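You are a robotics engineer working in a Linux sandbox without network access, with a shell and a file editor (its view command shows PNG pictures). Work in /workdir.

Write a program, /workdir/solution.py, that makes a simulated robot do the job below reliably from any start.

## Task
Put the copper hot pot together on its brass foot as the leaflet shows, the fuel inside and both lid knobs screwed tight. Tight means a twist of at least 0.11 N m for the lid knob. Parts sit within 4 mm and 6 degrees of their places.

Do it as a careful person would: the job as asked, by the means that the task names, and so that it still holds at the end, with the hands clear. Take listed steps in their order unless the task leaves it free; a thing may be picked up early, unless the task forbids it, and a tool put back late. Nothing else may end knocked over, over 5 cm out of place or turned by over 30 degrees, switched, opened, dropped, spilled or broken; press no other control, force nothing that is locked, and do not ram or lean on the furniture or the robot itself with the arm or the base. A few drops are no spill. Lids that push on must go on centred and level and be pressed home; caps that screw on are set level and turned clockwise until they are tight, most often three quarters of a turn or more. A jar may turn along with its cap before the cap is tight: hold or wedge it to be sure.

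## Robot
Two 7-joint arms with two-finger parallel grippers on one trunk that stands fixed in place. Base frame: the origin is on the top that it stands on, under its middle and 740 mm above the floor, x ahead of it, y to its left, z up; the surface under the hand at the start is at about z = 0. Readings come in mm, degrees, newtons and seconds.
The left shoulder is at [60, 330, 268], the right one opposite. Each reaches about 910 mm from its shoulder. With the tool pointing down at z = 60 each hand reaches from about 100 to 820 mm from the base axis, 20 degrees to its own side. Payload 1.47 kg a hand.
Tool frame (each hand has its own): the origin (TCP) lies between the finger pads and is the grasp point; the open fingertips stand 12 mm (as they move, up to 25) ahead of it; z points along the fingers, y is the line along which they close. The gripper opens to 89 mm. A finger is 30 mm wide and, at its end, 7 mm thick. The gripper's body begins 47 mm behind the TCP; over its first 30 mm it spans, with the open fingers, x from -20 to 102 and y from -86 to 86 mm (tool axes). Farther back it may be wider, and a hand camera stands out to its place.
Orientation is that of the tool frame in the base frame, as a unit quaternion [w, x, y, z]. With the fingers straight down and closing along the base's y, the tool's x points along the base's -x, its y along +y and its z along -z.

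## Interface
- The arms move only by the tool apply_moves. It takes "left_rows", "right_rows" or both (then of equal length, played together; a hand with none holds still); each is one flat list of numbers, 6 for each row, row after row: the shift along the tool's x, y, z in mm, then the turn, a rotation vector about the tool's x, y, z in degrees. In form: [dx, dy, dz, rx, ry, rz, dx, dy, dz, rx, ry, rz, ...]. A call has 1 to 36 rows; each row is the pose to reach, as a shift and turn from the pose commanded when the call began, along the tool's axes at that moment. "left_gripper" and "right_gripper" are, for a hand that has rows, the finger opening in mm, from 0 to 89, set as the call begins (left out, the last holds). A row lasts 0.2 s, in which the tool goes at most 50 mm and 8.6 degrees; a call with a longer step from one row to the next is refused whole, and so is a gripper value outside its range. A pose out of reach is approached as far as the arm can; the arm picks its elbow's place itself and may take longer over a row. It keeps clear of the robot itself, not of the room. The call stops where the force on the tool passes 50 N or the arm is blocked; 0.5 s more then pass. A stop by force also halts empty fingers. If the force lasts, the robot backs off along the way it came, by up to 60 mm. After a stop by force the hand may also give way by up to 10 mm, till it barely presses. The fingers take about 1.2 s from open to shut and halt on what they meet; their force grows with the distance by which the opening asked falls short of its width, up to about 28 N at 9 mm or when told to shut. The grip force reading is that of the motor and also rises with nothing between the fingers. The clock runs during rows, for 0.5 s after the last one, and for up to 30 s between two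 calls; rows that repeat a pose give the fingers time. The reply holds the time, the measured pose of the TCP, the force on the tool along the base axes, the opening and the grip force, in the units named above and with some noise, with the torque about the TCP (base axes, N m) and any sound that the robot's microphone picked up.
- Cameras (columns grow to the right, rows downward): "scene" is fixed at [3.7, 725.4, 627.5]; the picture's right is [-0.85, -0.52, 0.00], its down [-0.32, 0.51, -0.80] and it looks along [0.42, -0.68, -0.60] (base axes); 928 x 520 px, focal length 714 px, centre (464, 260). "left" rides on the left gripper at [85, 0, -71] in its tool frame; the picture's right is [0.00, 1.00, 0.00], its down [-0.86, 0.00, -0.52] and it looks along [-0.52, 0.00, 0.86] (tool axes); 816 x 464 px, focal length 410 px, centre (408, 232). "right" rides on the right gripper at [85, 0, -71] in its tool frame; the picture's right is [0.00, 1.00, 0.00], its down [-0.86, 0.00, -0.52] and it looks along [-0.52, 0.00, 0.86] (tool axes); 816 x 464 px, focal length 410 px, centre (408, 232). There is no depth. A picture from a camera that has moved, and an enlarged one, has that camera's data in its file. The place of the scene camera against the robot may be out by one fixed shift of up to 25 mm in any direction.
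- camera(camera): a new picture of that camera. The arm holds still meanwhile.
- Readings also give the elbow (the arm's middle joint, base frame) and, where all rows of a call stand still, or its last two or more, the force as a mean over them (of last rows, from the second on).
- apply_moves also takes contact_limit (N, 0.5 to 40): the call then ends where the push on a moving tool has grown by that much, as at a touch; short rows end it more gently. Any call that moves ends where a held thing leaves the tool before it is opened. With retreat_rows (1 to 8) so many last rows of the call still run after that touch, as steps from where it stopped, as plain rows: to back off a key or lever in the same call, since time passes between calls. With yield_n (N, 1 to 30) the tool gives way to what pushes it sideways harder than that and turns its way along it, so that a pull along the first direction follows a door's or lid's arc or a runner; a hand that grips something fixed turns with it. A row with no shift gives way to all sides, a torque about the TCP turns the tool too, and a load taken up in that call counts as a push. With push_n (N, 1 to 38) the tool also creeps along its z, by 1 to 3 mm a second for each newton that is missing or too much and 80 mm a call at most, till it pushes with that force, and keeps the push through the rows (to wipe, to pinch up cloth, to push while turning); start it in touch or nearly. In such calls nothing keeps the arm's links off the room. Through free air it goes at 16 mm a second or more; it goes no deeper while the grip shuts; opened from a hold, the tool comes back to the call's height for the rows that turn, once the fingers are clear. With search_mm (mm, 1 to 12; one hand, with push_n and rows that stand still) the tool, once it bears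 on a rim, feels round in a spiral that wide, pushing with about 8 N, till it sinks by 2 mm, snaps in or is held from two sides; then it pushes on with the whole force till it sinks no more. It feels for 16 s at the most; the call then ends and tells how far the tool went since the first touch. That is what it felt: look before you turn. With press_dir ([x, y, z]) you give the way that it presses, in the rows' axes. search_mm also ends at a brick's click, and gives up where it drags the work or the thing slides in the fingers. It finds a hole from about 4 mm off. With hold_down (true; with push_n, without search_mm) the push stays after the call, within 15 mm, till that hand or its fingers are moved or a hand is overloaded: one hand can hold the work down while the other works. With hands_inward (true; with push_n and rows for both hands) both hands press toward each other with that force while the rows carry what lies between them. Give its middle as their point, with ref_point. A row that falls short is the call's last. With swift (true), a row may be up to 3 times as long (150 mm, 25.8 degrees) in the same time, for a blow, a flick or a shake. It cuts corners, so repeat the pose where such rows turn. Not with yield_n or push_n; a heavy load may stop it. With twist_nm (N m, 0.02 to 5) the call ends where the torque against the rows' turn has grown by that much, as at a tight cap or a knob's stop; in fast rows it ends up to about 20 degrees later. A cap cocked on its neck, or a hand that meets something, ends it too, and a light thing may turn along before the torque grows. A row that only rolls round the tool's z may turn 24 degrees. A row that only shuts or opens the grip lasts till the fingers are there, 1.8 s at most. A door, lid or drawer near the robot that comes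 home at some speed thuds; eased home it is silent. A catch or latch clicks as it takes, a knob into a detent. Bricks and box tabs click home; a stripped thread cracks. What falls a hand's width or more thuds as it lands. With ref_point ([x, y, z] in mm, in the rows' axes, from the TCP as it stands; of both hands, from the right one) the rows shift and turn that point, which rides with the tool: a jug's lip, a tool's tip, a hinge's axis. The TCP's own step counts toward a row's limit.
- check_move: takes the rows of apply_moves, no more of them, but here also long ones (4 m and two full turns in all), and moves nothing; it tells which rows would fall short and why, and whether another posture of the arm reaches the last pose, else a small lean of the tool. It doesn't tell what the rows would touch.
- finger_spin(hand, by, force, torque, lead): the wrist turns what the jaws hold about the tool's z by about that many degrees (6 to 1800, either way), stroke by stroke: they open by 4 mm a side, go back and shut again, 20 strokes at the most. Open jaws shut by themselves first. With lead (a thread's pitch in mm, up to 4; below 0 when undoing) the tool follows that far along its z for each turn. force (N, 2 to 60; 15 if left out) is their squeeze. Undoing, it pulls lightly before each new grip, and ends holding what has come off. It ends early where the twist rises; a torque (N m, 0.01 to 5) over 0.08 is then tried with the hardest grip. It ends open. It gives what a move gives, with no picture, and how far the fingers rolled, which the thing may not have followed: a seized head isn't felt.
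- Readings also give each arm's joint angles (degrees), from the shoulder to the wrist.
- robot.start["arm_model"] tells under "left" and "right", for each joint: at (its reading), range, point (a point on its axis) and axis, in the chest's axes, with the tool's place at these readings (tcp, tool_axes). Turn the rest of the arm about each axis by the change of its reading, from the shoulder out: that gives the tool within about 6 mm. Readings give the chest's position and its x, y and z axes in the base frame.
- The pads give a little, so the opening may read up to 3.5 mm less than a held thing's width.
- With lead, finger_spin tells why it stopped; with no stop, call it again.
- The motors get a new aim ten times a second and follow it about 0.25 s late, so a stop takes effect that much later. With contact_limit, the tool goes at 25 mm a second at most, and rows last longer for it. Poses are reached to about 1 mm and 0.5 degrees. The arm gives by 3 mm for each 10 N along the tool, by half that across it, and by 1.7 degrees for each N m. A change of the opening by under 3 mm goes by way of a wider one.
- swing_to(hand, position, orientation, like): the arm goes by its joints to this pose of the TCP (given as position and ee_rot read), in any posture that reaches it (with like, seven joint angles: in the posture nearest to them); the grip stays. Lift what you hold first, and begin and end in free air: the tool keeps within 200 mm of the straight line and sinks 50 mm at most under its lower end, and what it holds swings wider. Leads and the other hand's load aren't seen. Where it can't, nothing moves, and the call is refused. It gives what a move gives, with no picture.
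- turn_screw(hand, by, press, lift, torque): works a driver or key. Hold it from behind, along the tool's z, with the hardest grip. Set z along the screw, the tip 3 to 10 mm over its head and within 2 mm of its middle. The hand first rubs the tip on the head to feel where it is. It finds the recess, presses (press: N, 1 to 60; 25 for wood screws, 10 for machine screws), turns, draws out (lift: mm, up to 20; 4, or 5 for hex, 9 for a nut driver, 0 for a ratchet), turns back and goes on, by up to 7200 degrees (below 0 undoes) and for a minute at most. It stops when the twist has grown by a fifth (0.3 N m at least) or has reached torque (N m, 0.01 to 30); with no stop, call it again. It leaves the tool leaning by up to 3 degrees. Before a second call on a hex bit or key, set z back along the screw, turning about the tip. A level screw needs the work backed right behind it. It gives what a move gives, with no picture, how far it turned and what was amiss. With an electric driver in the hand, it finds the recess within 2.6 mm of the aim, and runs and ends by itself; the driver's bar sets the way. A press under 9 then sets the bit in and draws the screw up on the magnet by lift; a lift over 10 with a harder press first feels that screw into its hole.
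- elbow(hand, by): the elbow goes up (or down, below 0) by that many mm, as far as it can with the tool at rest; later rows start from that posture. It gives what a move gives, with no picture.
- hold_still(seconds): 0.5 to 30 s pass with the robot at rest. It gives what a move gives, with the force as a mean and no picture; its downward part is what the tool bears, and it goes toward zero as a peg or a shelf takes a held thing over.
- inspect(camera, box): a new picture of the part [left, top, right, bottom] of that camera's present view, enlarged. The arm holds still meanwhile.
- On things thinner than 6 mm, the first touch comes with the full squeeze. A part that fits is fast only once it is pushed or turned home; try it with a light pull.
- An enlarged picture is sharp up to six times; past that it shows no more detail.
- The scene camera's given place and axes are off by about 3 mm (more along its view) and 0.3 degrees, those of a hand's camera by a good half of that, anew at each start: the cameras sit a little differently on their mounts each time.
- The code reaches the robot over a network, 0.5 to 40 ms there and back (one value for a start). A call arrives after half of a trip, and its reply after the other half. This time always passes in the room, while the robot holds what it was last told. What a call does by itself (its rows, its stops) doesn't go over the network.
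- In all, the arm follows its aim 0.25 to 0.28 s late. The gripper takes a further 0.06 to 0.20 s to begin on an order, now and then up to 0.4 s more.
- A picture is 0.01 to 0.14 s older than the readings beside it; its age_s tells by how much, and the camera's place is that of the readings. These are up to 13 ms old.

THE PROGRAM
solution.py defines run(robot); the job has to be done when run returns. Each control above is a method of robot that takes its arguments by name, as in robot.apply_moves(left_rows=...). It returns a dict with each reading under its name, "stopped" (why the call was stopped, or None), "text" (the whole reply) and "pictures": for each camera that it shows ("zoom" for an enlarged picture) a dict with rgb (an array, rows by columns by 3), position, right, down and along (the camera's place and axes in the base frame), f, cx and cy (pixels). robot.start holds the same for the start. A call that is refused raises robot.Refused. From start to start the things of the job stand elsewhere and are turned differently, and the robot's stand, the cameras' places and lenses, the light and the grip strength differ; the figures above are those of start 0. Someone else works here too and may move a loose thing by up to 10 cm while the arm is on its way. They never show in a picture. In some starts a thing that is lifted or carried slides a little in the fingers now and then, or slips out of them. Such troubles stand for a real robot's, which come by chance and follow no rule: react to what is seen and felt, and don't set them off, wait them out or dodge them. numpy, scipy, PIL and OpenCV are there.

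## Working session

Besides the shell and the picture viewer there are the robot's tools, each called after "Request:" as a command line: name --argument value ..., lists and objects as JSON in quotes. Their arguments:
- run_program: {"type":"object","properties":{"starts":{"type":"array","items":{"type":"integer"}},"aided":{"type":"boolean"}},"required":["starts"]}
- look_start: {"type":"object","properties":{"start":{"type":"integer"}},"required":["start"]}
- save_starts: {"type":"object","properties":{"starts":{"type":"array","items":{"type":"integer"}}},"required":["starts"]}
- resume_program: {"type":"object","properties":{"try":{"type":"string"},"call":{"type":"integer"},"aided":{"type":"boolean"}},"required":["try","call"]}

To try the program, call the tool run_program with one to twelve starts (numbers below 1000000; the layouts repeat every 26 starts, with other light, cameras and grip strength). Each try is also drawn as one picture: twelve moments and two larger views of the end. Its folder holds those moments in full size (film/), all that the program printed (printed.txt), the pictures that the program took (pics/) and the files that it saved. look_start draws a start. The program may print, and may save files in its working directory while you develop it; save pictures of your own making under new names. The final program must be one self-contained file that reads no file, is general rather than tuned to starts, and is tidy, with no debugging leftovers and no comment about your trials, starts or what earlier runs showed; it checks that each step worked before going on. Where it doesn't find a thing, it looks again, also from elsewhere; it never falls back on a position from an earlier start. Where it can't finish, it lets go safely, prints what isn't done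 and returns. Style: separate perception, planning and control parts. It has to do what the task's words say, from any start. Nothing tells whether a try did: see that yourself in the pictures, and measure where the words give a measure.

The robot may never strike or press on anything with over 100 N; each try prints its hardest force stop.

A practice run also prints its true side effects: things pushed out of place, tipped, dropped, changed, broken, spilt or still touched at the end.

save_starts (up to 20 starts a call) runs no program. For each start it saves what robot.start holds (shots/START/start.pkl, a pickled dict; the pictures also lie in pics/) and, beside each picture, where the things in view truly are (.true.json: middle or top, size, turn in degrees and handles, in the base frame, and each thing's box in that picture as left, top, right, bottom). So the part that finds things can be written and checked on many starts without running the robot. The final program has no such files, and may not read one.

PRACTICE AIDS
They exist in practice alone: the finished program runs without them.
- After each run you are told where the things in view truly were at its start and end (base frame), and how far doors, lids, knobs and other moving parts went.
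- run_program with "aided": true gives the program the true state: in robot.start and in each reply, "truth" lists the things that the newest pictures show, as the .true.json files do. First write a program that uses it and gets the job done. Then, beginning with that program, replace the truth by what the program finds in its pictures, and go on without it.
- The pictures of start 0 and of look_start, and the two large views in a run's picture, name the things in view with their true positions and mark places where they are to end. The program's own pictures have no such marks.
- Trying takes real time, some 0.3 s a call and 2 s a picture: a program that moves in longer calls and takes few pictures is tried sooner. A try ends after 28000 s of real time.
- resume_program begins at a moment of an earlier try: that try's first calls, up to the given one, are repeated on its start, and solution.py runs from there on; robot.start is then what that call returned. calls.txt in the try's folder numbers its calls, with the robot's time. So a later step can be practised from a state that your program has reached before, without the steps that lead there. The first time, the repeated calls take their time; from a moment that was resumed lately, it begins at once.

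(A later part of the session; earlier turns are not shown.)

Request:
run_program --starts '[6030,6031,7021,7022,7023,7028,7030,7032,7034,7037,7040,7043]'

```text
start 6030: the program ran to its end; ended at 567 s after 476 calls; force stops 0; side effects: none; picture: runs/048_start6030/film.png
truly, at the start (base frame, mm): brass foot middle [255.0, 384.0, 7.0], turned -95.0 degrees; fuel cup middle [401.0, 377.0, 11.0], turned 14.0 degrees; fuel tablet middle [407.0, 453.0, 9.0], turned -63.0 degrees; vented stand middle [373.0, 544.0, 29.0], turned 86.0 degrees; copper bowl middle [175.0, 610.0, 38.0], turned -38.0 degrees; copper chimney middle [448.0, 167.0, 35.0], turned 167.0 degrees; ring lid middle [176.0, 177.0, 16.0], turned -85.0 degrees; brass damper middle [425.0, 264.0, 16.0], turned -107.0 degrees; lid knob middle [327.0, 108.0, 13.0], turned -23.0 degrees; lid knob middle [473.0, 101.0, 13.0], turned -16.0 degrees; slotted divider middle [346.0, -86.0, 37.0], turned 0.0 degrees; slotted divider middle [346.0, -122.0, 37.0], turned 0.0 degrees; slotted divider middle [346.0, -156.0, 37.0], turned 0.0 degrees; divider rack middle [346.0, -139.0, 14.0], turned -90.0 degrees; slotted divider middle [346.0, -192.0, 37.0], turned 0.0 degrees; copper pot leaflet middle [630.0, 370.0, 133.0], turned -90.0 degrees
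truly, at the end (base frame, mm): brass foot middle [256.0, 384.0, 7.0], turned -95.0 degrees; vented stand middle [256.0, 385.0, 35.0], turned 71.0 degrees; copper bowl middle [255.0, 384.0, 94.0], turned -74.0 degrees; copper chimney middle [255.0, 384.0, 153.0], turned -146.0 degrees; ring lid middle [255.0, 384.0, 122.0], turned -74.0 degrees; brass damper middle [256.0, 385.0, 196.0], turned -77.0 degrees; lid knob middle [237.0, 446.0, 128.0], turned -136.0 degrees; lid knob middle [273.0, 321.0, 128.0], turned 14.0 degrees; bitter melon ring middle [229.0, 808.0, 13.0], turned 107.0 degrees; bitter melon ring middle [157.0, 808.0, 13.0], turned 90.0 degrees; bitter melon ring middle [303.0, 808.0, 13.0], turned 124.0 degrees; bitter melon ring middle [375.0, 808.0, 13.0], turned 141.0 degrees; food tray middle [266.0, 845.0, 6.0], turned -90.0 degrees; square pot middle [346.0, -375.0, 32.0], turned -90.0 degrees; pierced corn round middle [375.0, 882.0, 17.0], turned 141.0 degrees
The fuel cup is fitted.
The fuel tablet is fitted.
The vented stand is fitted.
The copper bowl is fitted.
The copper chimney is fitted.
The ring lid is fitted.
The knob is tight at 0.19 N m.
The lid knob is fitted.
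The knob is tight at 0.20 N m.
The lid knob is fitted.
The brass damper is fitted.
The hot pot is together.

start 6031: the program ran to its end; ended at 667 s after 594 calls; force stops 0; side effects: none; picture: runs/048_start6031/film.png
truly, at the start (base frame, mm): brass foot middle [272.0, 176.0, 7.0], turned -101.0 degrees; fuel cup middle [444.0, 272.0, 11.0], turned -4.0 degrees; fuel tablet middle [431.0, 195.0, 9.0], turned 96.0 degrees; vented stand middle [398.0, 391.0, 29.0], turned 102.0 degrees; copper bowl middle [234.0, 431.0, 38.0], turned -1.0 degrees; copper chimney middle [463.0, 42.0, 35.0], turned 81.0 degrees; ring lid middle [238.0, -38.0, 16.0], turned -30.0 degrees; brass damper middle [400.0, -158.0, 16.0], turned -32.0 degrees; lid knob middle [406.0, 121.0, 13.0], turned -119.0 degrees; lid knob middle [439.0, -22.0, 13.0], turned -61.0 degrees; bitter melon ring middle [375.0, 608.0, 13.0], turned 141.0 degrees; bitter melon ring middle [303.0, 608.0, 13.0], turned 124.0 degrees; pierced corn round middle [375.0, 682.0, 17.0], turned 141.0 degrees; copper pot leaflet middle [637.0, 223.0, 133.0], turned -90.0 degrees; bitter melon ring middle [229.0, 608.0, 13.0], turned 107.0 degrees; pierced corn round middle [303.0, 682.0, 17.0], turned 124.0 degrees
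truly, at the end (base frame, mm): brass foot middle [273.0, 176.0, 7.0], turned -101.0 degrees; fuel cup middle [273.0, 176.0, 17.0], turned -35.0 degrees; vented stand middle [272.0, 178.0, 35.0], turned 73.0 degrees; copper bowl middle [272.0, 179.0, 94.0], turned -122.0 degrees; copper chimney middle [271.0, 178.0, 153.0], turned 103.0 degrees; ring lid middle [273.0, 178.0, 122.0], turned 56.0 degrees; brass damper middle [271.0, 177.0, 196.0], turned -19.0 degrees; lid knob middle [309.0, 232.0, 128.0], turned 24.0 degrees; lid knob middle [237.0, 123.0, 128.0], turned -63.0 degrees; bitter melon ring middle [229.0, 608.0, 13.0], turned 107.0 degrees; bitter melon ring middle [157.0, 608.0, 13.0], turned 90.0 degrees; bitter melon ring middle [303.0, 608.0, 13.0], turned 124.0 degrees; pierced corn round middle [303.0, 682.0, 17.0], turned 124.0 degrees; food tray middle [266.0, 645.0, 6.0], turned -90.0 degrees; square pot middle [346.0, -575.0, 32.0], turned -90.0 degrees; bitter melon ring middle [375.0, 608.0, 13.0], turned 141.0 degrees
The fuel cup is fitted.
The fuel tablet is fitted.
Setback: stopped in row 3 (left hand): the held thing left the tool.
Setback: the vented stand is no longer under the hand.
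The vented stand is not where it was.
The vented stand is fitted.
The copper bowl is fitted.
Setback: stopped in row 8 (left hand): the held thing left the tool.
Setback: stopped in row 7 (left hand): the held thing left the tool.
The copper chimney is fitted.
The ring lid is fitted.
The knob is tight at 0.19 N m.
The lid knob is fitted.
The knob is tight at 0.18 N m.
The lid knob is fitted.
The brass damper is fitted.
The hot pot is together.

start 7021: the program ran to its end; ended at 592 s after 464 calls; force stops 0; side effects: none; picture: runs/048_start7021/film.png
truly, at the start (base frame, mm): brass foot middle [269.0, 268.0, 7.0], turned -97.0 degrees; fuel cup middle [231.0, 438.0, 11.0], turned -178.0 degrees; fuel tablet middle [416.0, 515.0, 9.0], turned 31.0 degrees; vented stand middle [372.0, 628.0, 29.0], turned 83.0 degrees; copper bowl middle [172.0, 602.0, 38.0], turned -24.0 degrees; copper chimney middle [358.0, 418.0, 35.0], turned 81.0 degrees; ring lid middle [201.0, 57.0, 16.0], turned 26.0 degrees; brass damper middle [412.0, 94.0, 16.0], turned -31.0 degrees; lid knob middle [473.0, 421.0, 13.0], turned 127.0 degrees; lid knob middle [559.0, 83.0, 13.0], turned -118.0 degrees; slotted divider middle [346.0, -86.0, 37.0], turned 0.0 degrees; bitter melon ring middle [156.0, 808.0, 13.0], turned 90.0 degrees; slotted divider middle [346.0, -121.0, 37.0], turned 0.0 degrees; pierced corn round middle [156.0, 882.0, 17.0], turned 90.0 degrees; slotted divider middle [346.0, -156.0, 37.0], turned 0.0 degrees; bitter melon ring middle [229.0, 808.0, 13.0], turned 107.0 degrees
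truly, at the end (base frame, mm): brass foot middle [269.0, 268.0, 7.0], turned -97.0 degrees; vented stand middle [271.0, 269.0, 35.0], turned 84.0 degrees; copper bowl middle [271.0, 269.0, 94.0], turned -105.0 degrees; copper chimney middle [271.0, 268.0, 153.0], turned 51.0 degrees; ring lid middle [270.0, 269.0, 122.0], turned 74.0 degrees; brass damper middle [271.0, 268.0, 196.0], turned -16.0 degrees; lid knob middle [252.0, 206.0, 128.0], turned -83.0 degrees; lid knob middle [288.0, 331.0, 128.0], turned 46.0 degrees; food tray middle [266.0, 845.0, 6.0], turned -90.0 degrees; pierced corn round middle [229.0, 882.0, 17.0], turned 107.0 degrees; square pot middle [346.0, -375.0, 32.0], turned -90.0 degrees; pierced corn round middle [156.0, 882.0, 17.0], turned 90.0 degrees; pierced corn round middle [302.0, 882.0, 17.0], turned 124.0 degrees
The fuel cup is fitted.
The fuel tablet is fitted.
The vented stand is fitted.
The copper bowl is fitted.
The copper chimney is fitted.
The ring lid is fitted.
The knob is tight at 0.18 N m.
The lid knob is fitted.
The knob is tight at 0.19 N m.
The lid knob is fitted.
The brass damper is fitted.
The hot pot is together.

start 7022: the program ran to its end; ended at 574 s after 473 calls; force stops 0; side effects: none; picture: runs/048_start7022/film.png
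truly, at the start (base frame, mm): brass foot middle [222.0, 370.0, 7.0], turned -99.0 degrees; fuel cup middle [406.0, 488.0, 11.0], turned 89.0 degrees; fuel tablet middle [396.0, 355.0, 9.0], turned -126.0 degrees; vented stand middle [403.0, 587.0, 29.0], turned 81.0 degrees; copper bowl middle [221.0, 584.0, 38.0], turned -155.0 degrees; copper chimney middle [422.0, 273.0, 35.0], turned 111.0 degrees; ring lid middle [180.0, 165.0, 16.0], turned 90.0 degrees; brass damper middle [307.0, 122.0, 16.0], turned -167.0 degrees; lid knob middle [370.0, 24.0, 13.0], turned 65.0 degrees; lid knob middle [310.0, 214.0, 13.0], turned 13.0 degrees; copper pot leaflet middle [577.0, 363.0, 133.0], turned -91.0 degrees; slotted divider middle [296.0, -86.0, 37.0], turned 0.0 degrees; slotted divider middle [296.0, -122.0, 37.0], turned 0.0 degrees; slotted divider middle [296.0, -156.0, 37.0], turned 0.0 degrees; divider rack middle [296.0, -139.0, 14.0], turned -90.0 degrees; slotted divider middle [296.0, -192.0, 37.0], turned 0.0 degrees
truly, at the end (base frame, mm): brass foot middle [223.0, 370.0, 7.0], turned -99.0 degrees; fuel cup middle [223.0, 370.0, 17.0], turned 179.0 degrees; vented stand middle [223.0, 369.0, 35.0], turned 63.0 degrees; copper bowl middle [224.0, 369.0, 94.0], turned 104.0 degrees; copper chimney middle [224.0, 369.0, 153.0], turned 155.0 degrees; ring lid middle [222.0, 369.0, 122.0], turned 104.0 degrees; brass damper middle [224.0, 370.0, 196.0], turned -122.0 degrees; lid knob middle [206.0, 432.0, 128.0], turned -91.0 degrees; lid knob middle [238.0, 306.0, 128.0], turned -66.0 degrees; bitter melon ring middle [253.0, 808.0, 13.0], turned 124.0 degrees; bitter melon ring middle [179.0, 808.0, 13.0], turned 107.0 degrees; bitter melon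 ring middle [325.0, 808.0, 13.0], turned 141.0 degrees; bitter melon ring middle [107.0, 808.0, 13.0], turned 90.0 degrees; square pot middle [296.0, -375.0, 32.0], turned -90.0 degrees; food tray middle [216.0, 845.0, 6.0], turned -90.0 degrees; pierced corn round middle [325.0, 882.0, 17.0], turned 141.0 degrees
The fuel cup stopped 3.4 mm over its seat.
The fuel cup is fitted.
The fuel tablet is fitted.
The vented stand is fitted.
The copper bowl is fitted.
The copper chimney is fitted.
The ring lid is fitted.
The knob is tight at 0.24 N m.
The lid knob is fitted.
The knob is tight at 0.20 N m.
The lid knob is fitted.
The brass damper is fitted.
The hot pot is together.

start 7023: the program ran to its end; ended at 723 s after 607 calls; force stops 0; side effects: none; picture: runs/048_start7023/film.png
truly, at the start (base frame, mm): brass foot middle [221.0, 383.0, 7.0], turned -93.0 degrees; fuel cup middle [379.0, 562.0, 11.0], turned 75.0 degrees; fuel tablet middle [253.0, 548.0, 9.0], turned -2.0 degrees; vented stand middle [408.0, 670.0, 29.0], turned 82.0 degrees; copper bowl middle [101.0, 591.0, 38.0], turned 121.0 degrees; copper chimney middle [340.0, 235.0, 35.0], turned -26.0 degrees; ring lid middle [201.0, 90.0, 16.0], turned -180.0 degrees; brass damper middle [441.0, 216.0, 16.0], turned -79.0 degrees; lid knob middle [376.0, 435.0, 13.0], turned -94.0 degrees; lid knob middle [358.0, 115.0, 13.0], turned -82.0 degrees; bitter melon ring middle [107.0, 858.0, 13.0], turned 90.0 degrees; bitter melon ring middle [179.0, 858.0, 13.0], turned 107.0 degrees; pierced corn round middle [107.0, 932.0, 17.0], turned 90.0 degrees; bitter melon ring middle [253.0, 858.0, 13.0], turned 124.0 degrees; pierced corn round middle [179.0, 932.0, 17.0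], turned 107.0 degrees; slotted divider middle [296.0, -36.0, 37.0], turned 0.0 degrees
truly, at the end (base frame, mm): brass foot middle [222.0, 383.0, 7.0], turned -93.0 degrees; fuel cup middle [222.0, 382.0, 17.0], turned 105.0 degrees; vented stand middle [223.0, 384.0, 35.0], turned -160.0 degrees; copper bowl middle [222.0, 383.0, 94.0], turned 104.0 degrees; copper chimney middle [221.0, 383.0, 153.0], turned 1.0 degrees; ring lid middle [220.0, 383.0, 122.0], turned -74.0 degrees; brass damper middle [221.0, 383.0, 196.0], turned -49.0 degrees; lid knob middle [239.0, 321.0, 128.0], turned 144.0 degrees; lid knob middle [202.0, 445.0, 128.0], turned -134.0 degrees; bitter melon ring middle [325.0, 858.0, 13.0], turned 141.0 degrees; bitter melon ring middle [107.0, 858.0, 13.0], turned 90.0 degrees; food tray middle [216.0, 895.0, 6.0], turned -90.0 degrees; square pot middle [296.0, -325.0, 32.0], turned -90.0 degrees
The fuel cup is fitted.
The fuel tablet is fitted.
The vented stand is fitted.
The copper bowl is fitted.
The copper chimney is fitted.
The ring lid is fitted.
Setback: stopped in row 9 (left hand): the held thing left the tool.
Moving the lid knob to a free place; it is tilted by 179 degrees.
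Moving the lid knob to a free place; it is tilted by 91 degrees.
The knob is tight at 0.19 N m.
The lid knob is fitted.
The knob is tight at 0.18 N m.
The lid knob is fitted.
The brass damper is fitted.
The hot pot is together.

start 7028: the program ran to its end; ended at 639 s after 518 calls; force stops 0; side effects: none; picture: runs/048_start7028/film.png
truly, at the start (base frame, mm): brass foot middle [265.0, 66.0, 7.0], turned -96.0 degrees; fuel cup middle [451.0, 179.0, 11.0], turned -111.0 degrees; fuel tablet middle [478.0, 71.0, 9.0], turned 83.0 degrees; vented stand middle [451.0, 287.0, 29.0], turned 104.0 degrees; copper bowl middle [272.0, 293.0, 38.0], turned -3.0 degrees; copper chimney middle [404.0, 101.0, 35.0], turned 90.0 degrees; ring lid middle [249.0, -245.0, 16.0], turned 73.0 degrees; brass damper middle [393.0, -30.0, 16.0], turned -179.0 degrees; lid knob middle [274.0, -94.0, 13.0], turned 54.0 degrees; lid knob middle [434.0, -302.0, 13.0], turned 166.0 degrees; copper pot leaflet middle [633.0, 52.0, 133.0], turned -91.0 degrees; bitter melon ring middle [375.0, 508.0, 13.0], turned 141.0 degrees; slotted divider middle [346.0, -386.0, 37.0], turned 0.0 degrees; bitter melon ring middle [302.0, 508.0, 13.0], turned 124.0 degrees; slotted divider middle [346.0, -421.0, 37.0], turned 0.0 degrees; pierced corn round middle [375.0, 582.0, 17.0], turned 141.0 degrees
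truly, at the end (base frame, mm): brass foot middle [265.0, 65.0, 7.0], turned -96.0 degrees; vented stand middle [266.0, 64.0, 35.0], turned 59.0 degrees; copper bowl middle [266.0, 63.0, 94.0], turned 43.0 degrees; copper chimney middle [265.0, 64.0, 153.0], turned 73.0 degrees; ring lid middle [264.0, 65.0, 122.0], turned 43.0 degrees; brass damper middle [265.0, 65.0, 196.0], turned -180.0 degrees; lid knob middle [217.0, 21.0, 128.0], turned -81.0 degrees; lid knob middle [312.0, 109.0, 128.0], turned -148.0 degrees; pierced corn round middle [302.0, 582.0, 17.0], turned 124.0 degrees; bitter melon ring middle [229.0, 508.0, 13.0], turned 107.0 degrees; food tray middle [266.0, 545.0, 6.0], turned -90.0 degrees; slotted divider middle [346.0, -491.0, 37.0], turned 0.0 degrees; bitter melon ring middle [156.0, 508.0, 13.0], turned 90.0 degrees; square pot middle [346.0, -675.0, 32.0], turned -90.0 degrees; pierced corn round middle [375.0, 582.0, 17.0], turned 141.0 degrees; slotted divider middle [346.0, -456.0, 37.0], turned 0.0 degrees
The fuel cup is fitted.
The fuel tablet is fitted.
The vented stand is fitted.
The copper bowl is fitted.
The copper chimney is fitted.
The ring lid is fitted.
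The knob is tight at 0.19 N m.
The lid knob is fitted.
Setback: the lid knob is no longer under the hand.
The lid knob is not where it was.
The knob is tight at 0.19 N m.
The lid knob is fitted.
The brass damper is fitted.
The hot pot is together.

start 7030: the program ran to its end; ended at 889 s after 697 calls; force stops 0; side effects: none; picture: runs/048_start7030/film.png
truly, at the start (base frame, mm): brass foot middle [140.0, -4.0, 7.0], turned -96.0 degrees; fuel cup middle [447.0, 176.0, 11.0], turned 82.0 degrees; fuel tablet middle [439.0, 89.0, 9.0], turned -61.0 degrees; vented stand middle [451.0, 323.0, 29.0], turned -10.0 degrees; copper bowl middle [262.0, 218.0, 38.0], turned 47.0 degrees; copper chimney middle [416.0, 6.0, 35.0], turned -141.0 degrees; ring lid middle [238.0, -210.0, 16.0], turned 82.0 degrees; brass damper middle [516.0, -292.0, 16.0], turned 61.0 degrees; lid knob middle [391.0, -233.0, 13.0], turned -152.0 degrees; lid knob middle [453.0, -111.0, 13.0], turned -170.0 degrees; copper pot leaflet middle [630.0, 70.0, 133.0], turned -90.0 degrees; slotted divider middle [346.0, -386.0, 37.0], turned 0.0 degrees; slotted divider middle [346.0, -421.0, 37.0], turned 0.0 degrees; slotted divider middle [346.0, -456.0, 37.0], turned 0.0 degrees; divider rack middle [346.0, -439.0, 14.0], turned -90.0 degrees; slotted divider middle [346.0, -491.0, 37.0], turned 0.0 degrees
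truly, at the end (base frame, mm): brass foot middle [140.0, -4.0, 7.0], turned -96.0 degrees; copper bowl middle [141.0, -5.0, 94.0], turned -62.0 degrees; copper chimney middle [141.0, -5.0, 153.0], turned -173.0 degrees; ring lid middle [141.0, -5.0, 122.0], turned 119.0 degrees; brass damper middle [140.0, -4.0, 196.0], turned 43.0 degrees; lid knob middle [173.0, -62.0, 128.0], turned 176.0 degrees; lid knob middle [110.0, 52.0, 128.0], turned 22.0 degrees; pierced corn round middle [229.0, 582.0, 17.0], turned 107.0 degrees; pierced corn round middle [156.0, 582.0, 17.0], turned 90.0 degrees; pierced corn round middle [302.0, 582.0, 17.0], turned 124.0 degrees; pierced lotus slice middle [208.0, 695.0, 12.0], turned 141.0 degrees; fish cake tube middle [131.0, 695.0, 17.0], turned 141.0 degrees; bitter melon ring middle [229.0, 508.0, 13.0], turned 107.0 degrees; food tray middle [266.0, 545.0, 6.0], turned -90.0 degrees; square pot middle [346.0, -675.0, 32.0], turned -90.0 degrees; slotted divider middle [346.0, -491.0, 37.0], turned 0.0 degrees
Setback: stopped in row 9 (left hand): the held thing left the tool.
The fuel cup is fitted.
The fuel tablet is fitted.
The vented stand is fitted.
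The copper bowl is not where it was.
The copper bowl is fitted.
The copper chimney is fitted.
The ring lid is fitted.
The knob is tight at 0.18 N m.
The lid knob is fitted.
Setback: stopped in row 20 (right hand): the held thing left the tool.
Moving the lid knob to a free place; it is tilted by 91 degrees.
Moving the lid knob to a free place; it is tilted by 180 degrees.
Moving the lid knob to a free place; it is tilted by 44 degrees.
The lid knob is not where it was.
Moving the lid knob to a free place; it is tilted by 90 degrees.
The knob is tight at 0.17 N m.
The lid knob is fitted.
Setback: stopped in row 11 (right hand): the held thing left the tool.
The brass damper is fitted.
The hot pot is together.

start 7032: the program ran to its end; ended at 993 s after 748 calls; force stops 0; side effects: none; picture: runs/048_start7032/film.png
truly, at the start (base frame, mm): brass foot middle [261.0, 359.0, 7.0], turned -102.0 degrees; fuel cup middle [423.0, 473.0, 11.0], turned -99.0 degrees; fuel tablet middle [489.0, 402.0, 9.0], turned -165.0 degrees; vented stand middle [443.0, 595.0, 29.0], turned 21.0 degrees; copper bowl middle [199.0, 579.0, 38.0], turned 48.0 degrees; copper chimney middle [466.0, 327.0, 35.0], turned -179.0 degrees; ring lid middle [296.0, 140.0, 16.0], turned 18.0 degrees; brass damper middle [394.0, 325.0, 16.0], turned 93.0 degrees; lid knob middle [386.0, 9.0, 13.0], turned -6.0 degrees; lid knob middle [463.0, 216.0, 13.0], turned 151.0 degrees; slotted divider middle [346.0, -86.0, 37.0], turned 0.0 degrees; slotted divider middle [346.0, -122.0, 37.0], turned 0.0 degrees; slotted divider middle [346.0, -156.0, 37.0], turned 0.0 degrees; divider rack middle [346.0, -139.0, 14.0], turned -90.0 degrees; slotted divider middle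 [346.0, -192.0, 37.0], turned 0.0 degrees; copper pot leaflet middle [630.0, 339.0, 133.0], turned -89.0 degrees
truly, at the end (base frame, mm): brass foot middle [261.0, 359.0, 7.0], turned -102.0 degrees; vented stand middle [262.0, 360.0, 35.0], turned -12.0 degrees; copper bowl middle [262.0, 361.0, 94.0], turned -93.0 degrees; copper chimney middle [261.0, 360.0, 153.0], turned -166.0 degrees; ring lid middle [261.0, 359.0, 122.0], turned 88.0 degrees; brass damper middle [262.0, 360.0, 196.0], turned 108.0 degrees; lid knob middle [264.0, 424.0, 128.0], turned 1.0 degrees; lid knob middle [259.0, 294.0, 128.0], turned -154.0 degrees; bitter melon ring middle [229.0, 808.0, 13.0], turned 107.0 degrees; bitter melon ring middle [157.0, 808.0, 13.0], turned 90.0 degrees; bitter melon ring middle [303.0, 808.0, 13.0], turned 124.0 degrees; bitter melon ring middle [375.0, 808.0, 13.0], turned 141.0 degrees; food tray middle [266.0, 845.0, 6.0], turned -90.0 degrees; pierced corn round middle [229.0, 882.0, 17.0], turned 107.0 degrees; square pot middle [346.0, -375.0, 32.0], turned -90.0 degrees; pierced corn round middle [303.0, 882.0, 17.0], turned 124.0 degrees
The fuel cup is fitted.
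The fuel tablet is fitted.
The vented stand is fitted.
The copper bowl is fitted.
The copper chimney is fitted.
The ring lid is fitted.
Setback: stopped in row 24 (left hand): the held thing left the tool.
Moving the lid knob to a free place; it is tilted by 179 degrees.
Moving the lid knob to a free place; it is tilted by 19 degrees.
Setback: stopped in row 11 (left hand): the held thing left the tool.
Moving the lid knob to a free place; it is tilted by 179 degrees.
Moving the lid knob to a free place; it is tilted by 171 degrees.
Moving the lid knob to a free place; it is tilted by 179 degrees.
Moving the lid knob to a free place; it is tilted by 69 degrees.
The knob is tight at 0.22 N m.
The lid knob is fitted.
The lid knob is not where it was.
Moving the lid knob to a free place; it is tilted by 91 degrees.
The knob is tight at 0.18 N m.
The lid knob is fitted.
The brass damper is fitted.
The hot pot is together.

start 7034: the program ran to its end; ended at 628 s after 508 calls; force stops 0; side effects: none; picture: runs/048_start7034/film.png
truly, at the start (base frame, mm): brass foot middle [283.0, 409.0, 7.0], turned -106.0 degrees; fuel cup middle [467.0, 441.0, 11.0], turned 23.0 degrees; fuel tablet middle [337.0, 272.0, 9.0], turned 117.0 degrees; vented stand middle [459.0, 705.0, 29.0], turned -27.0 degrees; copper bowl middle [218.0, 612.0, 38.0], turned -98.0 degrees; copper chimney middle [359.0, 548.0, 35.0], turned 171.0 degrees; ring lid middle [319.0, 136.0, 16.0], turned 87.0 degrees; brass damper middle [460.0, 596.0, 16.0], turned -56.0 degrees; lid knob middle [449.0, 284.0, 13.0], turned 73.0 degrees; lid knob middle [443.0, 96.0, 13.0], turned 170.0 degrees; slotted divider middle [346.0, -36.0, 37.0], turned 0.0 degrees; slotted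 divider middle [346.0, -71.0, 37.0], turned 0.0 degrees; slotted divider middle [346.0, -106.0, 37.0], turned 0.0 degrees; slotted divider middle [346.0, -141.0, 37.0], turned 0.0 degrees; divider rack middle [346.0, -89.0, 14.0], turned -90.0 degrees; copper pot leaflet middle [632.0, 409.0, 133.0], turned -89.0 degrees
truly, at the end (base frame, mm): brass foot middle [283.0, 409.0, 7.0], turned -106.0 degrees; fuel cup middle [283.0, 409.0, 17.0], turned -22.0 degrees; vented stand middle [282.0, 409.0, 35.0], turned 46.0 degrees; copper bowl middle [282.0, 410.0, 94.0], turned -76.0 degrees; copper chimney middle [282.0, 410.0, 153.0], turned 155.0 degrees; ring lid middle [282.0, 410.0, 122.0], turned 104.0 degrees; brass damper middle [284.0, 409.0, 196.0], turned -71.0 degrees; lid knob middle [298.0, 347.0, 128.0], turned -78.0 degrees; lid knob middle [265.0, 473.0, 128.0], turned 63.0 degrees; bitter melon ring middle [302.0, 858.0, 13.0], turned 124.0 degrees; bitter melon ring middle [375.0, 858.0, 13.0], turned 141.0 degrees; food tray middle [266.0, 895.0, 6.0], turned -90.0 degrees; square pot middle [346.0, -325.0, 32.0], turned -90.0 degrees
The fuel cup is fitted.
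The fuel tablet is fitted.
The vented stand is fitted.
Setback: the copper bowl is no longer under the hand.
The copper bowl is not where it was.
The copper bowl is fitted.
The copper chimney is fitted.
The ring lid is fitted.
The knob is tight at 0.18 N m.
The lid knob is fitted.
The knob is tight at 0.20 N m.
The lid knob is fitted.
The brass damper is fitted.
The hot pot is together.

start 7037: the program ran to its end; ended at 752 s after 594 calls; force stops 0; side effects: none; picture: runs/048_start7037/film.png
truly, at the start (base frame, mm): brass foot middle [287.0, 362.0, 7.0], turned -85.0 degrees; fuel cup middle [365.0, 228.0, 11.0], turned 173.0 degrees; fuel tablet middle [425.0, 500.0, 9.0], turned 173.0 degrees; vented stand middle [316.0, 605.0, 29.0], turned -127.0 degrees; copper bowl middle [138.0, 562.0, 38.0], turned -176.0 degrees; copper chimney middle [475.0, 310.0, 35.0], turned 91.0 degrees; ring lid middle [189.0, 159.0, 16.0], turned 89.0 degrees; brass damper middle [342.0, 104.0, 16.0], turned 13.0 degrees; lid knob middle [324.0, 24.0, 13.0], turned 134.0 degrees; lid knob middle [391.0, 42.0, 13.0], turned 151.0 degrees; slotted divider middle [346.0, -86.0, 37.0], turned 0.0 degrees; slotted divider middle [346.0, -122.0, 37.0], turned 0.0 degrees; slotted divider middle [346.0, -156.0, 37.0], turned 0.0 degrees; copper pot leaflet middle [627.0, 368.0, 133.0], turned -92.0 degrees; divider rack middle [346.0, -139.0, 14.0], turned -90.0 degrees; slotted divider middle [346.0, -192.0, 37.0], turned 0.0 degrees
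truly, at the end (base frame, mm): brass foot middle [287.0, 362.0, 7.0], turned -85.0 degrees; fuel cup middle [287.0, 361.0, 17.0], turned -157.0 degrees; vented stand middle [288.0, 362.0, 35.0], turned -168.0 degrees; copper bowl middle [288.0, 361.0, 94.0], turned 104.0 degrees; copper chimney middle [288.0, 361.0, 153.0], turned 106.0 degrees; ring lid middle [288.0, 361.0, 122.0], turned 105.0 degrees; brass damper middle [287.0, 362.0, 196.0], turned 57.0 degrees; lid knob middle [272.0, 424.0, 128.0], turned 90.0 degrees; lid knob middle [304.0, 299.0, 128.0], turned -84.0 degrees; square pot middle [346.0, -375.0, 32.0], turned -90.0 degrees
The fuel cup is fitted.
The fuel tablet is fitted.
Setback: stopped in row 9 (left hand): the held thing left the tool.
The vented stand is fitted.
The copper bowl is fitted.
The copper chimney is fitted.
The ring lid is fitted.
Setback: stopped in row 13 (left hand): the held thing left the tool.
Moving the lid knob to a free place; it is tilted by 178 degrees.
Moving the lid knob to a free place; it is tilted by 91 degrees.
The knob is tight at 0.19 N m.
The lid knob is fitted.
The knob is tight at 0.18 N m.
The lid knob is fitted.
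The brass damper is fitted.
The hot pot is together.

start 7040: the program ran to its end; ended at 626 s after 520 calls; force stops 0; side effects: none; picture: runs/048_start7040/film.png
truly, at the start (base frame, mm): brass foot middle [248.0, 420.0, 7.0], turned -90.0 degrees; fuel cup middle [432.0, 509.0, 11.0], turned 102.0 degrees; fuel tablet middle [407.0, 434.0, 9.0], turned -10.0 degrees; vented stand middle [357.0, 641.0, 29.0], turned 94.0 degrees; copper bowl middle [51.0, 571.0, 38.0], turned -172.0 degrees; copper chimney middle [427.0, 339.0, 35.0], turned 84.0 degrees; ring lid middle [246.0, 144.0, 16.0], turned -162.0 degrees; brass damper middle [453.0, 126.0, 16.0], turned -100.0 degrees; lid knob middle [263.0, 576.0, 13.0], turned 92.0 degrees; lid knob middle [106.0, 426.0, 13.0], turned 38.0 degrees; slotted divider middle [296.0, -36.0, 37.0], turned 0.0 degrees; slotted divider middle [296.0, -72.0, 37.0], turned 0.0 degrees; bitter melon ring middle [107.0, 858.0, 13.0], turned 90.0 degrees; slotted divider middle [296.0, -106.0, 37.0], turned 0.0 degrees; bitter melon ring middle [179.0, 858.0, 13.0], turned 107.0 degrees; divider rack middle [296.0, -89.0, 14.0], turned -90.0 degrees
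truly, at the end (base frame, mm): brass foot middle [248.0, 420.0, 7.0], turned -90.0 degrees; fuel cup middle [248.0, 420.0, 17.0], turned 12.0 degrees; vented stand middle [249.0, 421.0, 35.0], turned 76.0 degrees; copper bowl middle [250.0, 422.0, 94.0], turned 121.0 degrees; copper chimney middle [249.0, 421.0, 153.0], turned 115.0 degrees; ring lid middle [249.0, 421.0, 122.0], turned -59.0 degrees; brass damper middle [250.0, 421.0, 196.0], turned -40.0 degrees; lid knob middle [216.0, 477.0, 128.0], turned -69.0 degrees; lid knob middle [283.0, 366.0, 128.0], turned -52.0 degrees; bitter melon ring middle [253.0, 858.0, 13.0], turned 124.0 degrees; bitter melon ring middle [179.0, 858.0, 13.0], turned 107.0 degrees; bitter melon ring middle [325.0, 858.0, 13.0], turned 141.0 degrees; food tray middle [216.0, 895.0, 6.0], turned -90.0 degrees; square pot middle [296.0, -325.0, 32.0], turned -90.0 degrees
The fuel cup is fitted.
The fuel tablet is fitted.
Setback: the vented stand is no longer under the hand.
The vented stand is not where it was.
The vented stand is fitted.
The copper bowl is fitted.
The copper chimney is fitted.
The ring lid is fitted.
The knob is tight at 0.19 N m.
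The lid knob is fitted.
Moving the lid knob to a free place; it is tilted by 0 degrees.
The knob is tight at 0.19 N m.
The lid knob is fitted.
The brass damper is fitted.
The hot pot is together.

start 7043: the program ran to its end; ended at 643 s after 538 calls; force stops 0; side effects: none; picture: runs/048_start7043/film.png
truly, at the start (base frame, mm): brass foot middle [191.0, 77.0, 7.0], turned -61.0 degrees; fuel cup middle [368.0, 121.0, 11.0], turned 140.0 degrees; fuel tablet middle [453.0, 51.0, 9.0], turned 86.0 degrees; vented stand middle [522.0, 331.0, 29.0], turned -107.0 degrees; copper chimney middle [376.0, 23.0, 35.0], turned 57.0 degrees; ring lid middle [260.0, -168.0, 16.0], turned -79.0 degrees; brass damper middle [408.0, -60.0, 16.0], turned -108.0 degrees; lid knob middle [478.0, -199.0, 13.0], turned 153.0 degrees; lid knob middle [336.0, -307.0, 13.0], turned -176.0 degrees; copper pot leaflet middle [627.0, -5.0, 133.0], turned -88.0 degrees; bitter melon ring middle [375.0, 508.0, 13.0], turned 141.0 degrees; slotted divider middle [346.0, -386.0, 37.0], turned 0.0 degrees; slotted divider middle [346.0, -422.0, 37.0], turned 0.0 degrees; pierced corn round middle [375.0, 582.0, 17.0], turned 141.0 degrees; slotted divider middle [346.0, -456.0, 37.0], turned 0.0 degrees; divider rack middle [346.0, -439.0, 14.0], turned -90.0 degrees
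truly, at the end (base frame, mm): brass foot middle [191.0, 78.0, 7.0], turned -61.0 degrees; fuel cup middle [190.0, 79.0, 17.0], turned 156.0 degrees; fuel tablet middle [189.0, 78.0, 19.0], turned 117.0 degrees; vented stand middle [190.0, 79.0, 35.0], turned -168.0 degrees; copper bowl middle [191.0, 78.0, 94.0], turned 176.0 degrees; copper chimney middle [191.0, 78.0, 153.0], turned 39.0 degrees; ring lid middle [192.0, 79.0, 122.0], turned -4.0 degrees; brass damper middle [191.0, 79.0, 196.0], turned -61.0 degrees; lid knob middle [127.0, 83.0, 128.0], turned 73.0 degrees; lid knob middle [257.0, 74.0, 128.0], turned 120.0 degrees; pierced corn round middle [229.0, 582.0, 17.0], turned 107.0 degrees; pierced corn round middle [157.0, 582.0, 17.0], turned 90.0 degrees; pierced corn round middle [303.0, 582.0, 17.0], turned 124.0 degrees; pierced lotus slice middle [208.0, 695.0, 12.0], turned 141.0 degrees; bitter melon ring middle [229.0, 508.0, 13.0], turned 107.0 degrees; food tray middle [266.0, 545.0, 6.0], turned -90.0 degrees
The fuel cup is fitted.
The fuel tablet is fitted.
The vented stand is fitted.
Setback: stopped in row 3 (left hand): the held thing left the tool.
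The copper bowl is fitted.
The copper chimney is fitted.
The ring lid is fitted.
The knob is tight at 0.18 N m.
The lid knob is fitted.
The knob is tight at 0.17 N m.
The lid knob is fitted.
Setback: stopped in row 10 (right hand): the held thing left the tool.
The brass damper is fitted.
The hot pot is together.
```

```bash
cd /workdir; md5sum solution.py v/final_v9.py; grep -n "open(\|pickle\|truth\|imwrite\|TODO\|debug\|sleep" solution.py; sed -n 1,32p solution.py; echo slips: $(grep -l "left the tool\|slipped" runs/04[678]_*/printed.txt | wc -l) tries, $(cat runs/04[678]_*/printed.txt | grep -c "left the tool\|slipped") times; echo reseat: $(grep -l "over its seat" runs/04[678]_*/printed.txt | wc -l); cat runs/04[678]_*/printed.txt | grep -o "tight at [0-9.]*" | sort | sed -n '1p;$p'; grep -c "" runs/048_start7032/calls.txt; grep -n "left the tool" runs/048_start7032/calls.txt | cut -c1-120; cat v/pm.py
```

```text
1ce0d8dde85a5b356bb7174b7a238de4  solution.py
1ce0d8dde85a5b356bb7174b7a238de4  v/final_v9.py
866:    def open(self):
"""Assemble the copper hot pot on its brass foot, in the order of its leaflet.

Every part is a solid of revolution. The hand cameras find the parts by their rims, measure
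each one again in the fingers, and check it once it is let go. Lengths are in mm, angles in
degrees, forces in N and torques in N m.
"""
from collections import Counter
from contextlib import suppress
from dataclasses import dataclass, replace
from functools import cached_property, lru_cache
from itertools import islice, product

import cv2
import numpy as np
from scipy.optimize import least_squares
from scipy.spatial.transform import Rotation


# ======================================================================================
# Geometry
# ======================================================================================

UP = np.array([0.0, 0.0, 1.0])


def wrap(angle, period=360.0):
    return (angle + period / 2) % period - period / 2


def unit(vector):
    return vector / (np.linalg.norm(vector, axis=-1, keepdims=True) + 1e-12)

slips: 15 tries, 27 times
reseat: 6
tight at 0.17
tight at 0.31
748
import sys,glob,os
from PIL import Image,ImageDraw
run,a,b,out=sys.argv[1],int(sys.argv[2]),int(sys.argv[3]),sys.argv[4]
cols=int(sys.argv[5]) if len(sys.argv)>5 else 6
fs=sorted(glob.glob(f'runs/{run}/pics/*.png'),key=lambda f:int(os.path.basename(f).split('_')[0]))
T=[l.split()[1] for l in open(f'runs/{run}/calls.txt') if l.split()[-1] in('inspect','camera')]
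fs=fs[len(fs)-len(T):]
sel=[(f,t) for f,t in zip(fs,T) if a<=float(t)<=b]
w=1500//cols; h=w*464//816
m=Image.new('RGB',(w*cols,h*((len(sel)+cols-1)//cols)))
for i,(f,t) in enumerate(sel):
    im=Image.open(f).convert('RGB').resize((w,h)).point(lambda v:min(255,int(v*1.6))); ImageDraw.Draw(im).text((3,3),f"{os.path.basename(f).split('_')[0]} t{t}",fill='yellow')
    m.paste(im,(w*(i%cols),h*(i//cols)))
m.save(out); print(len(sel))
```

View /workdir/runs/048_start7032/film.png

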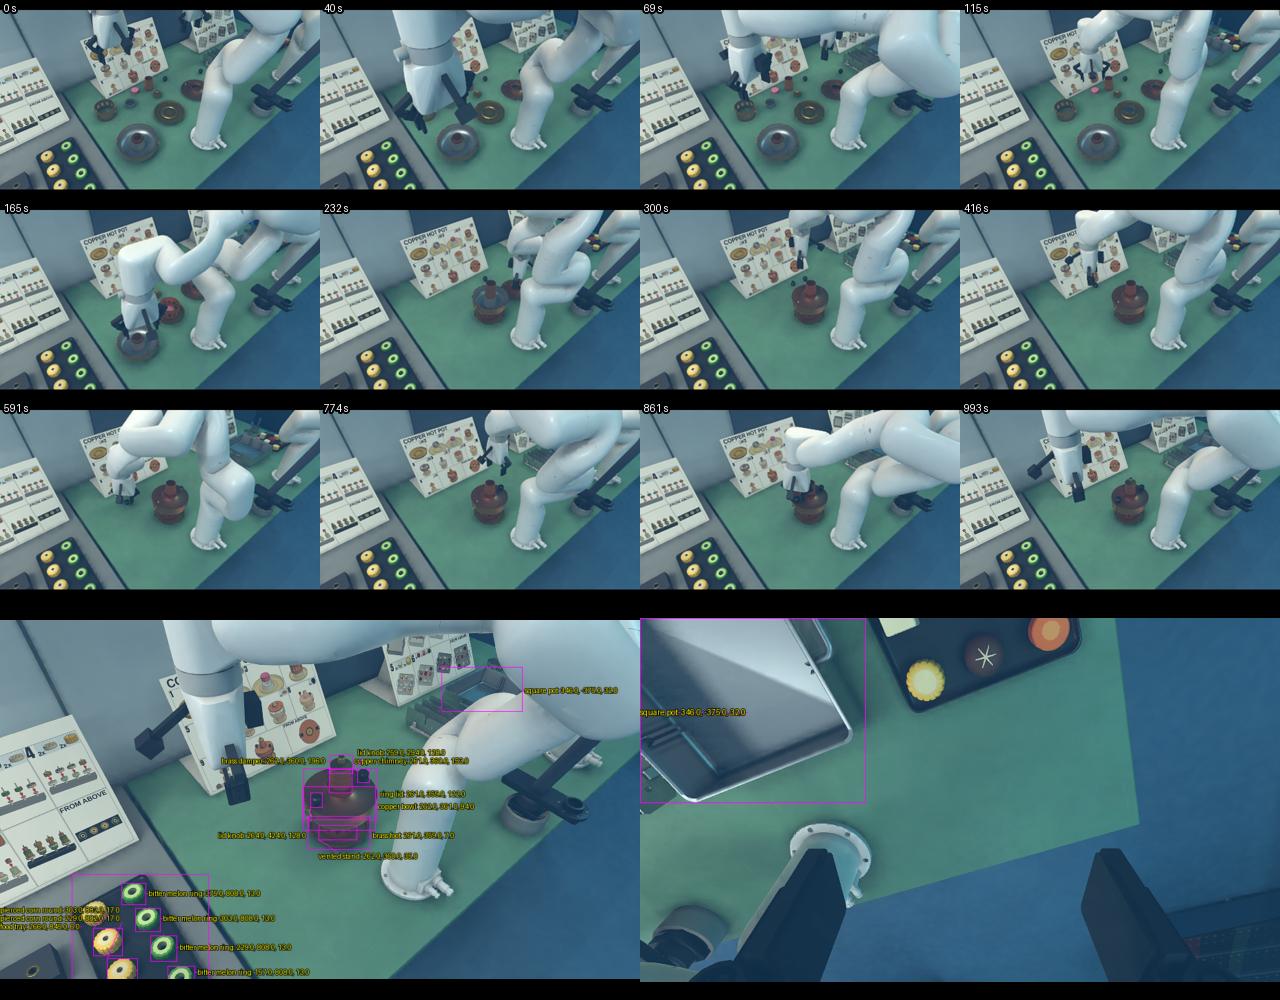

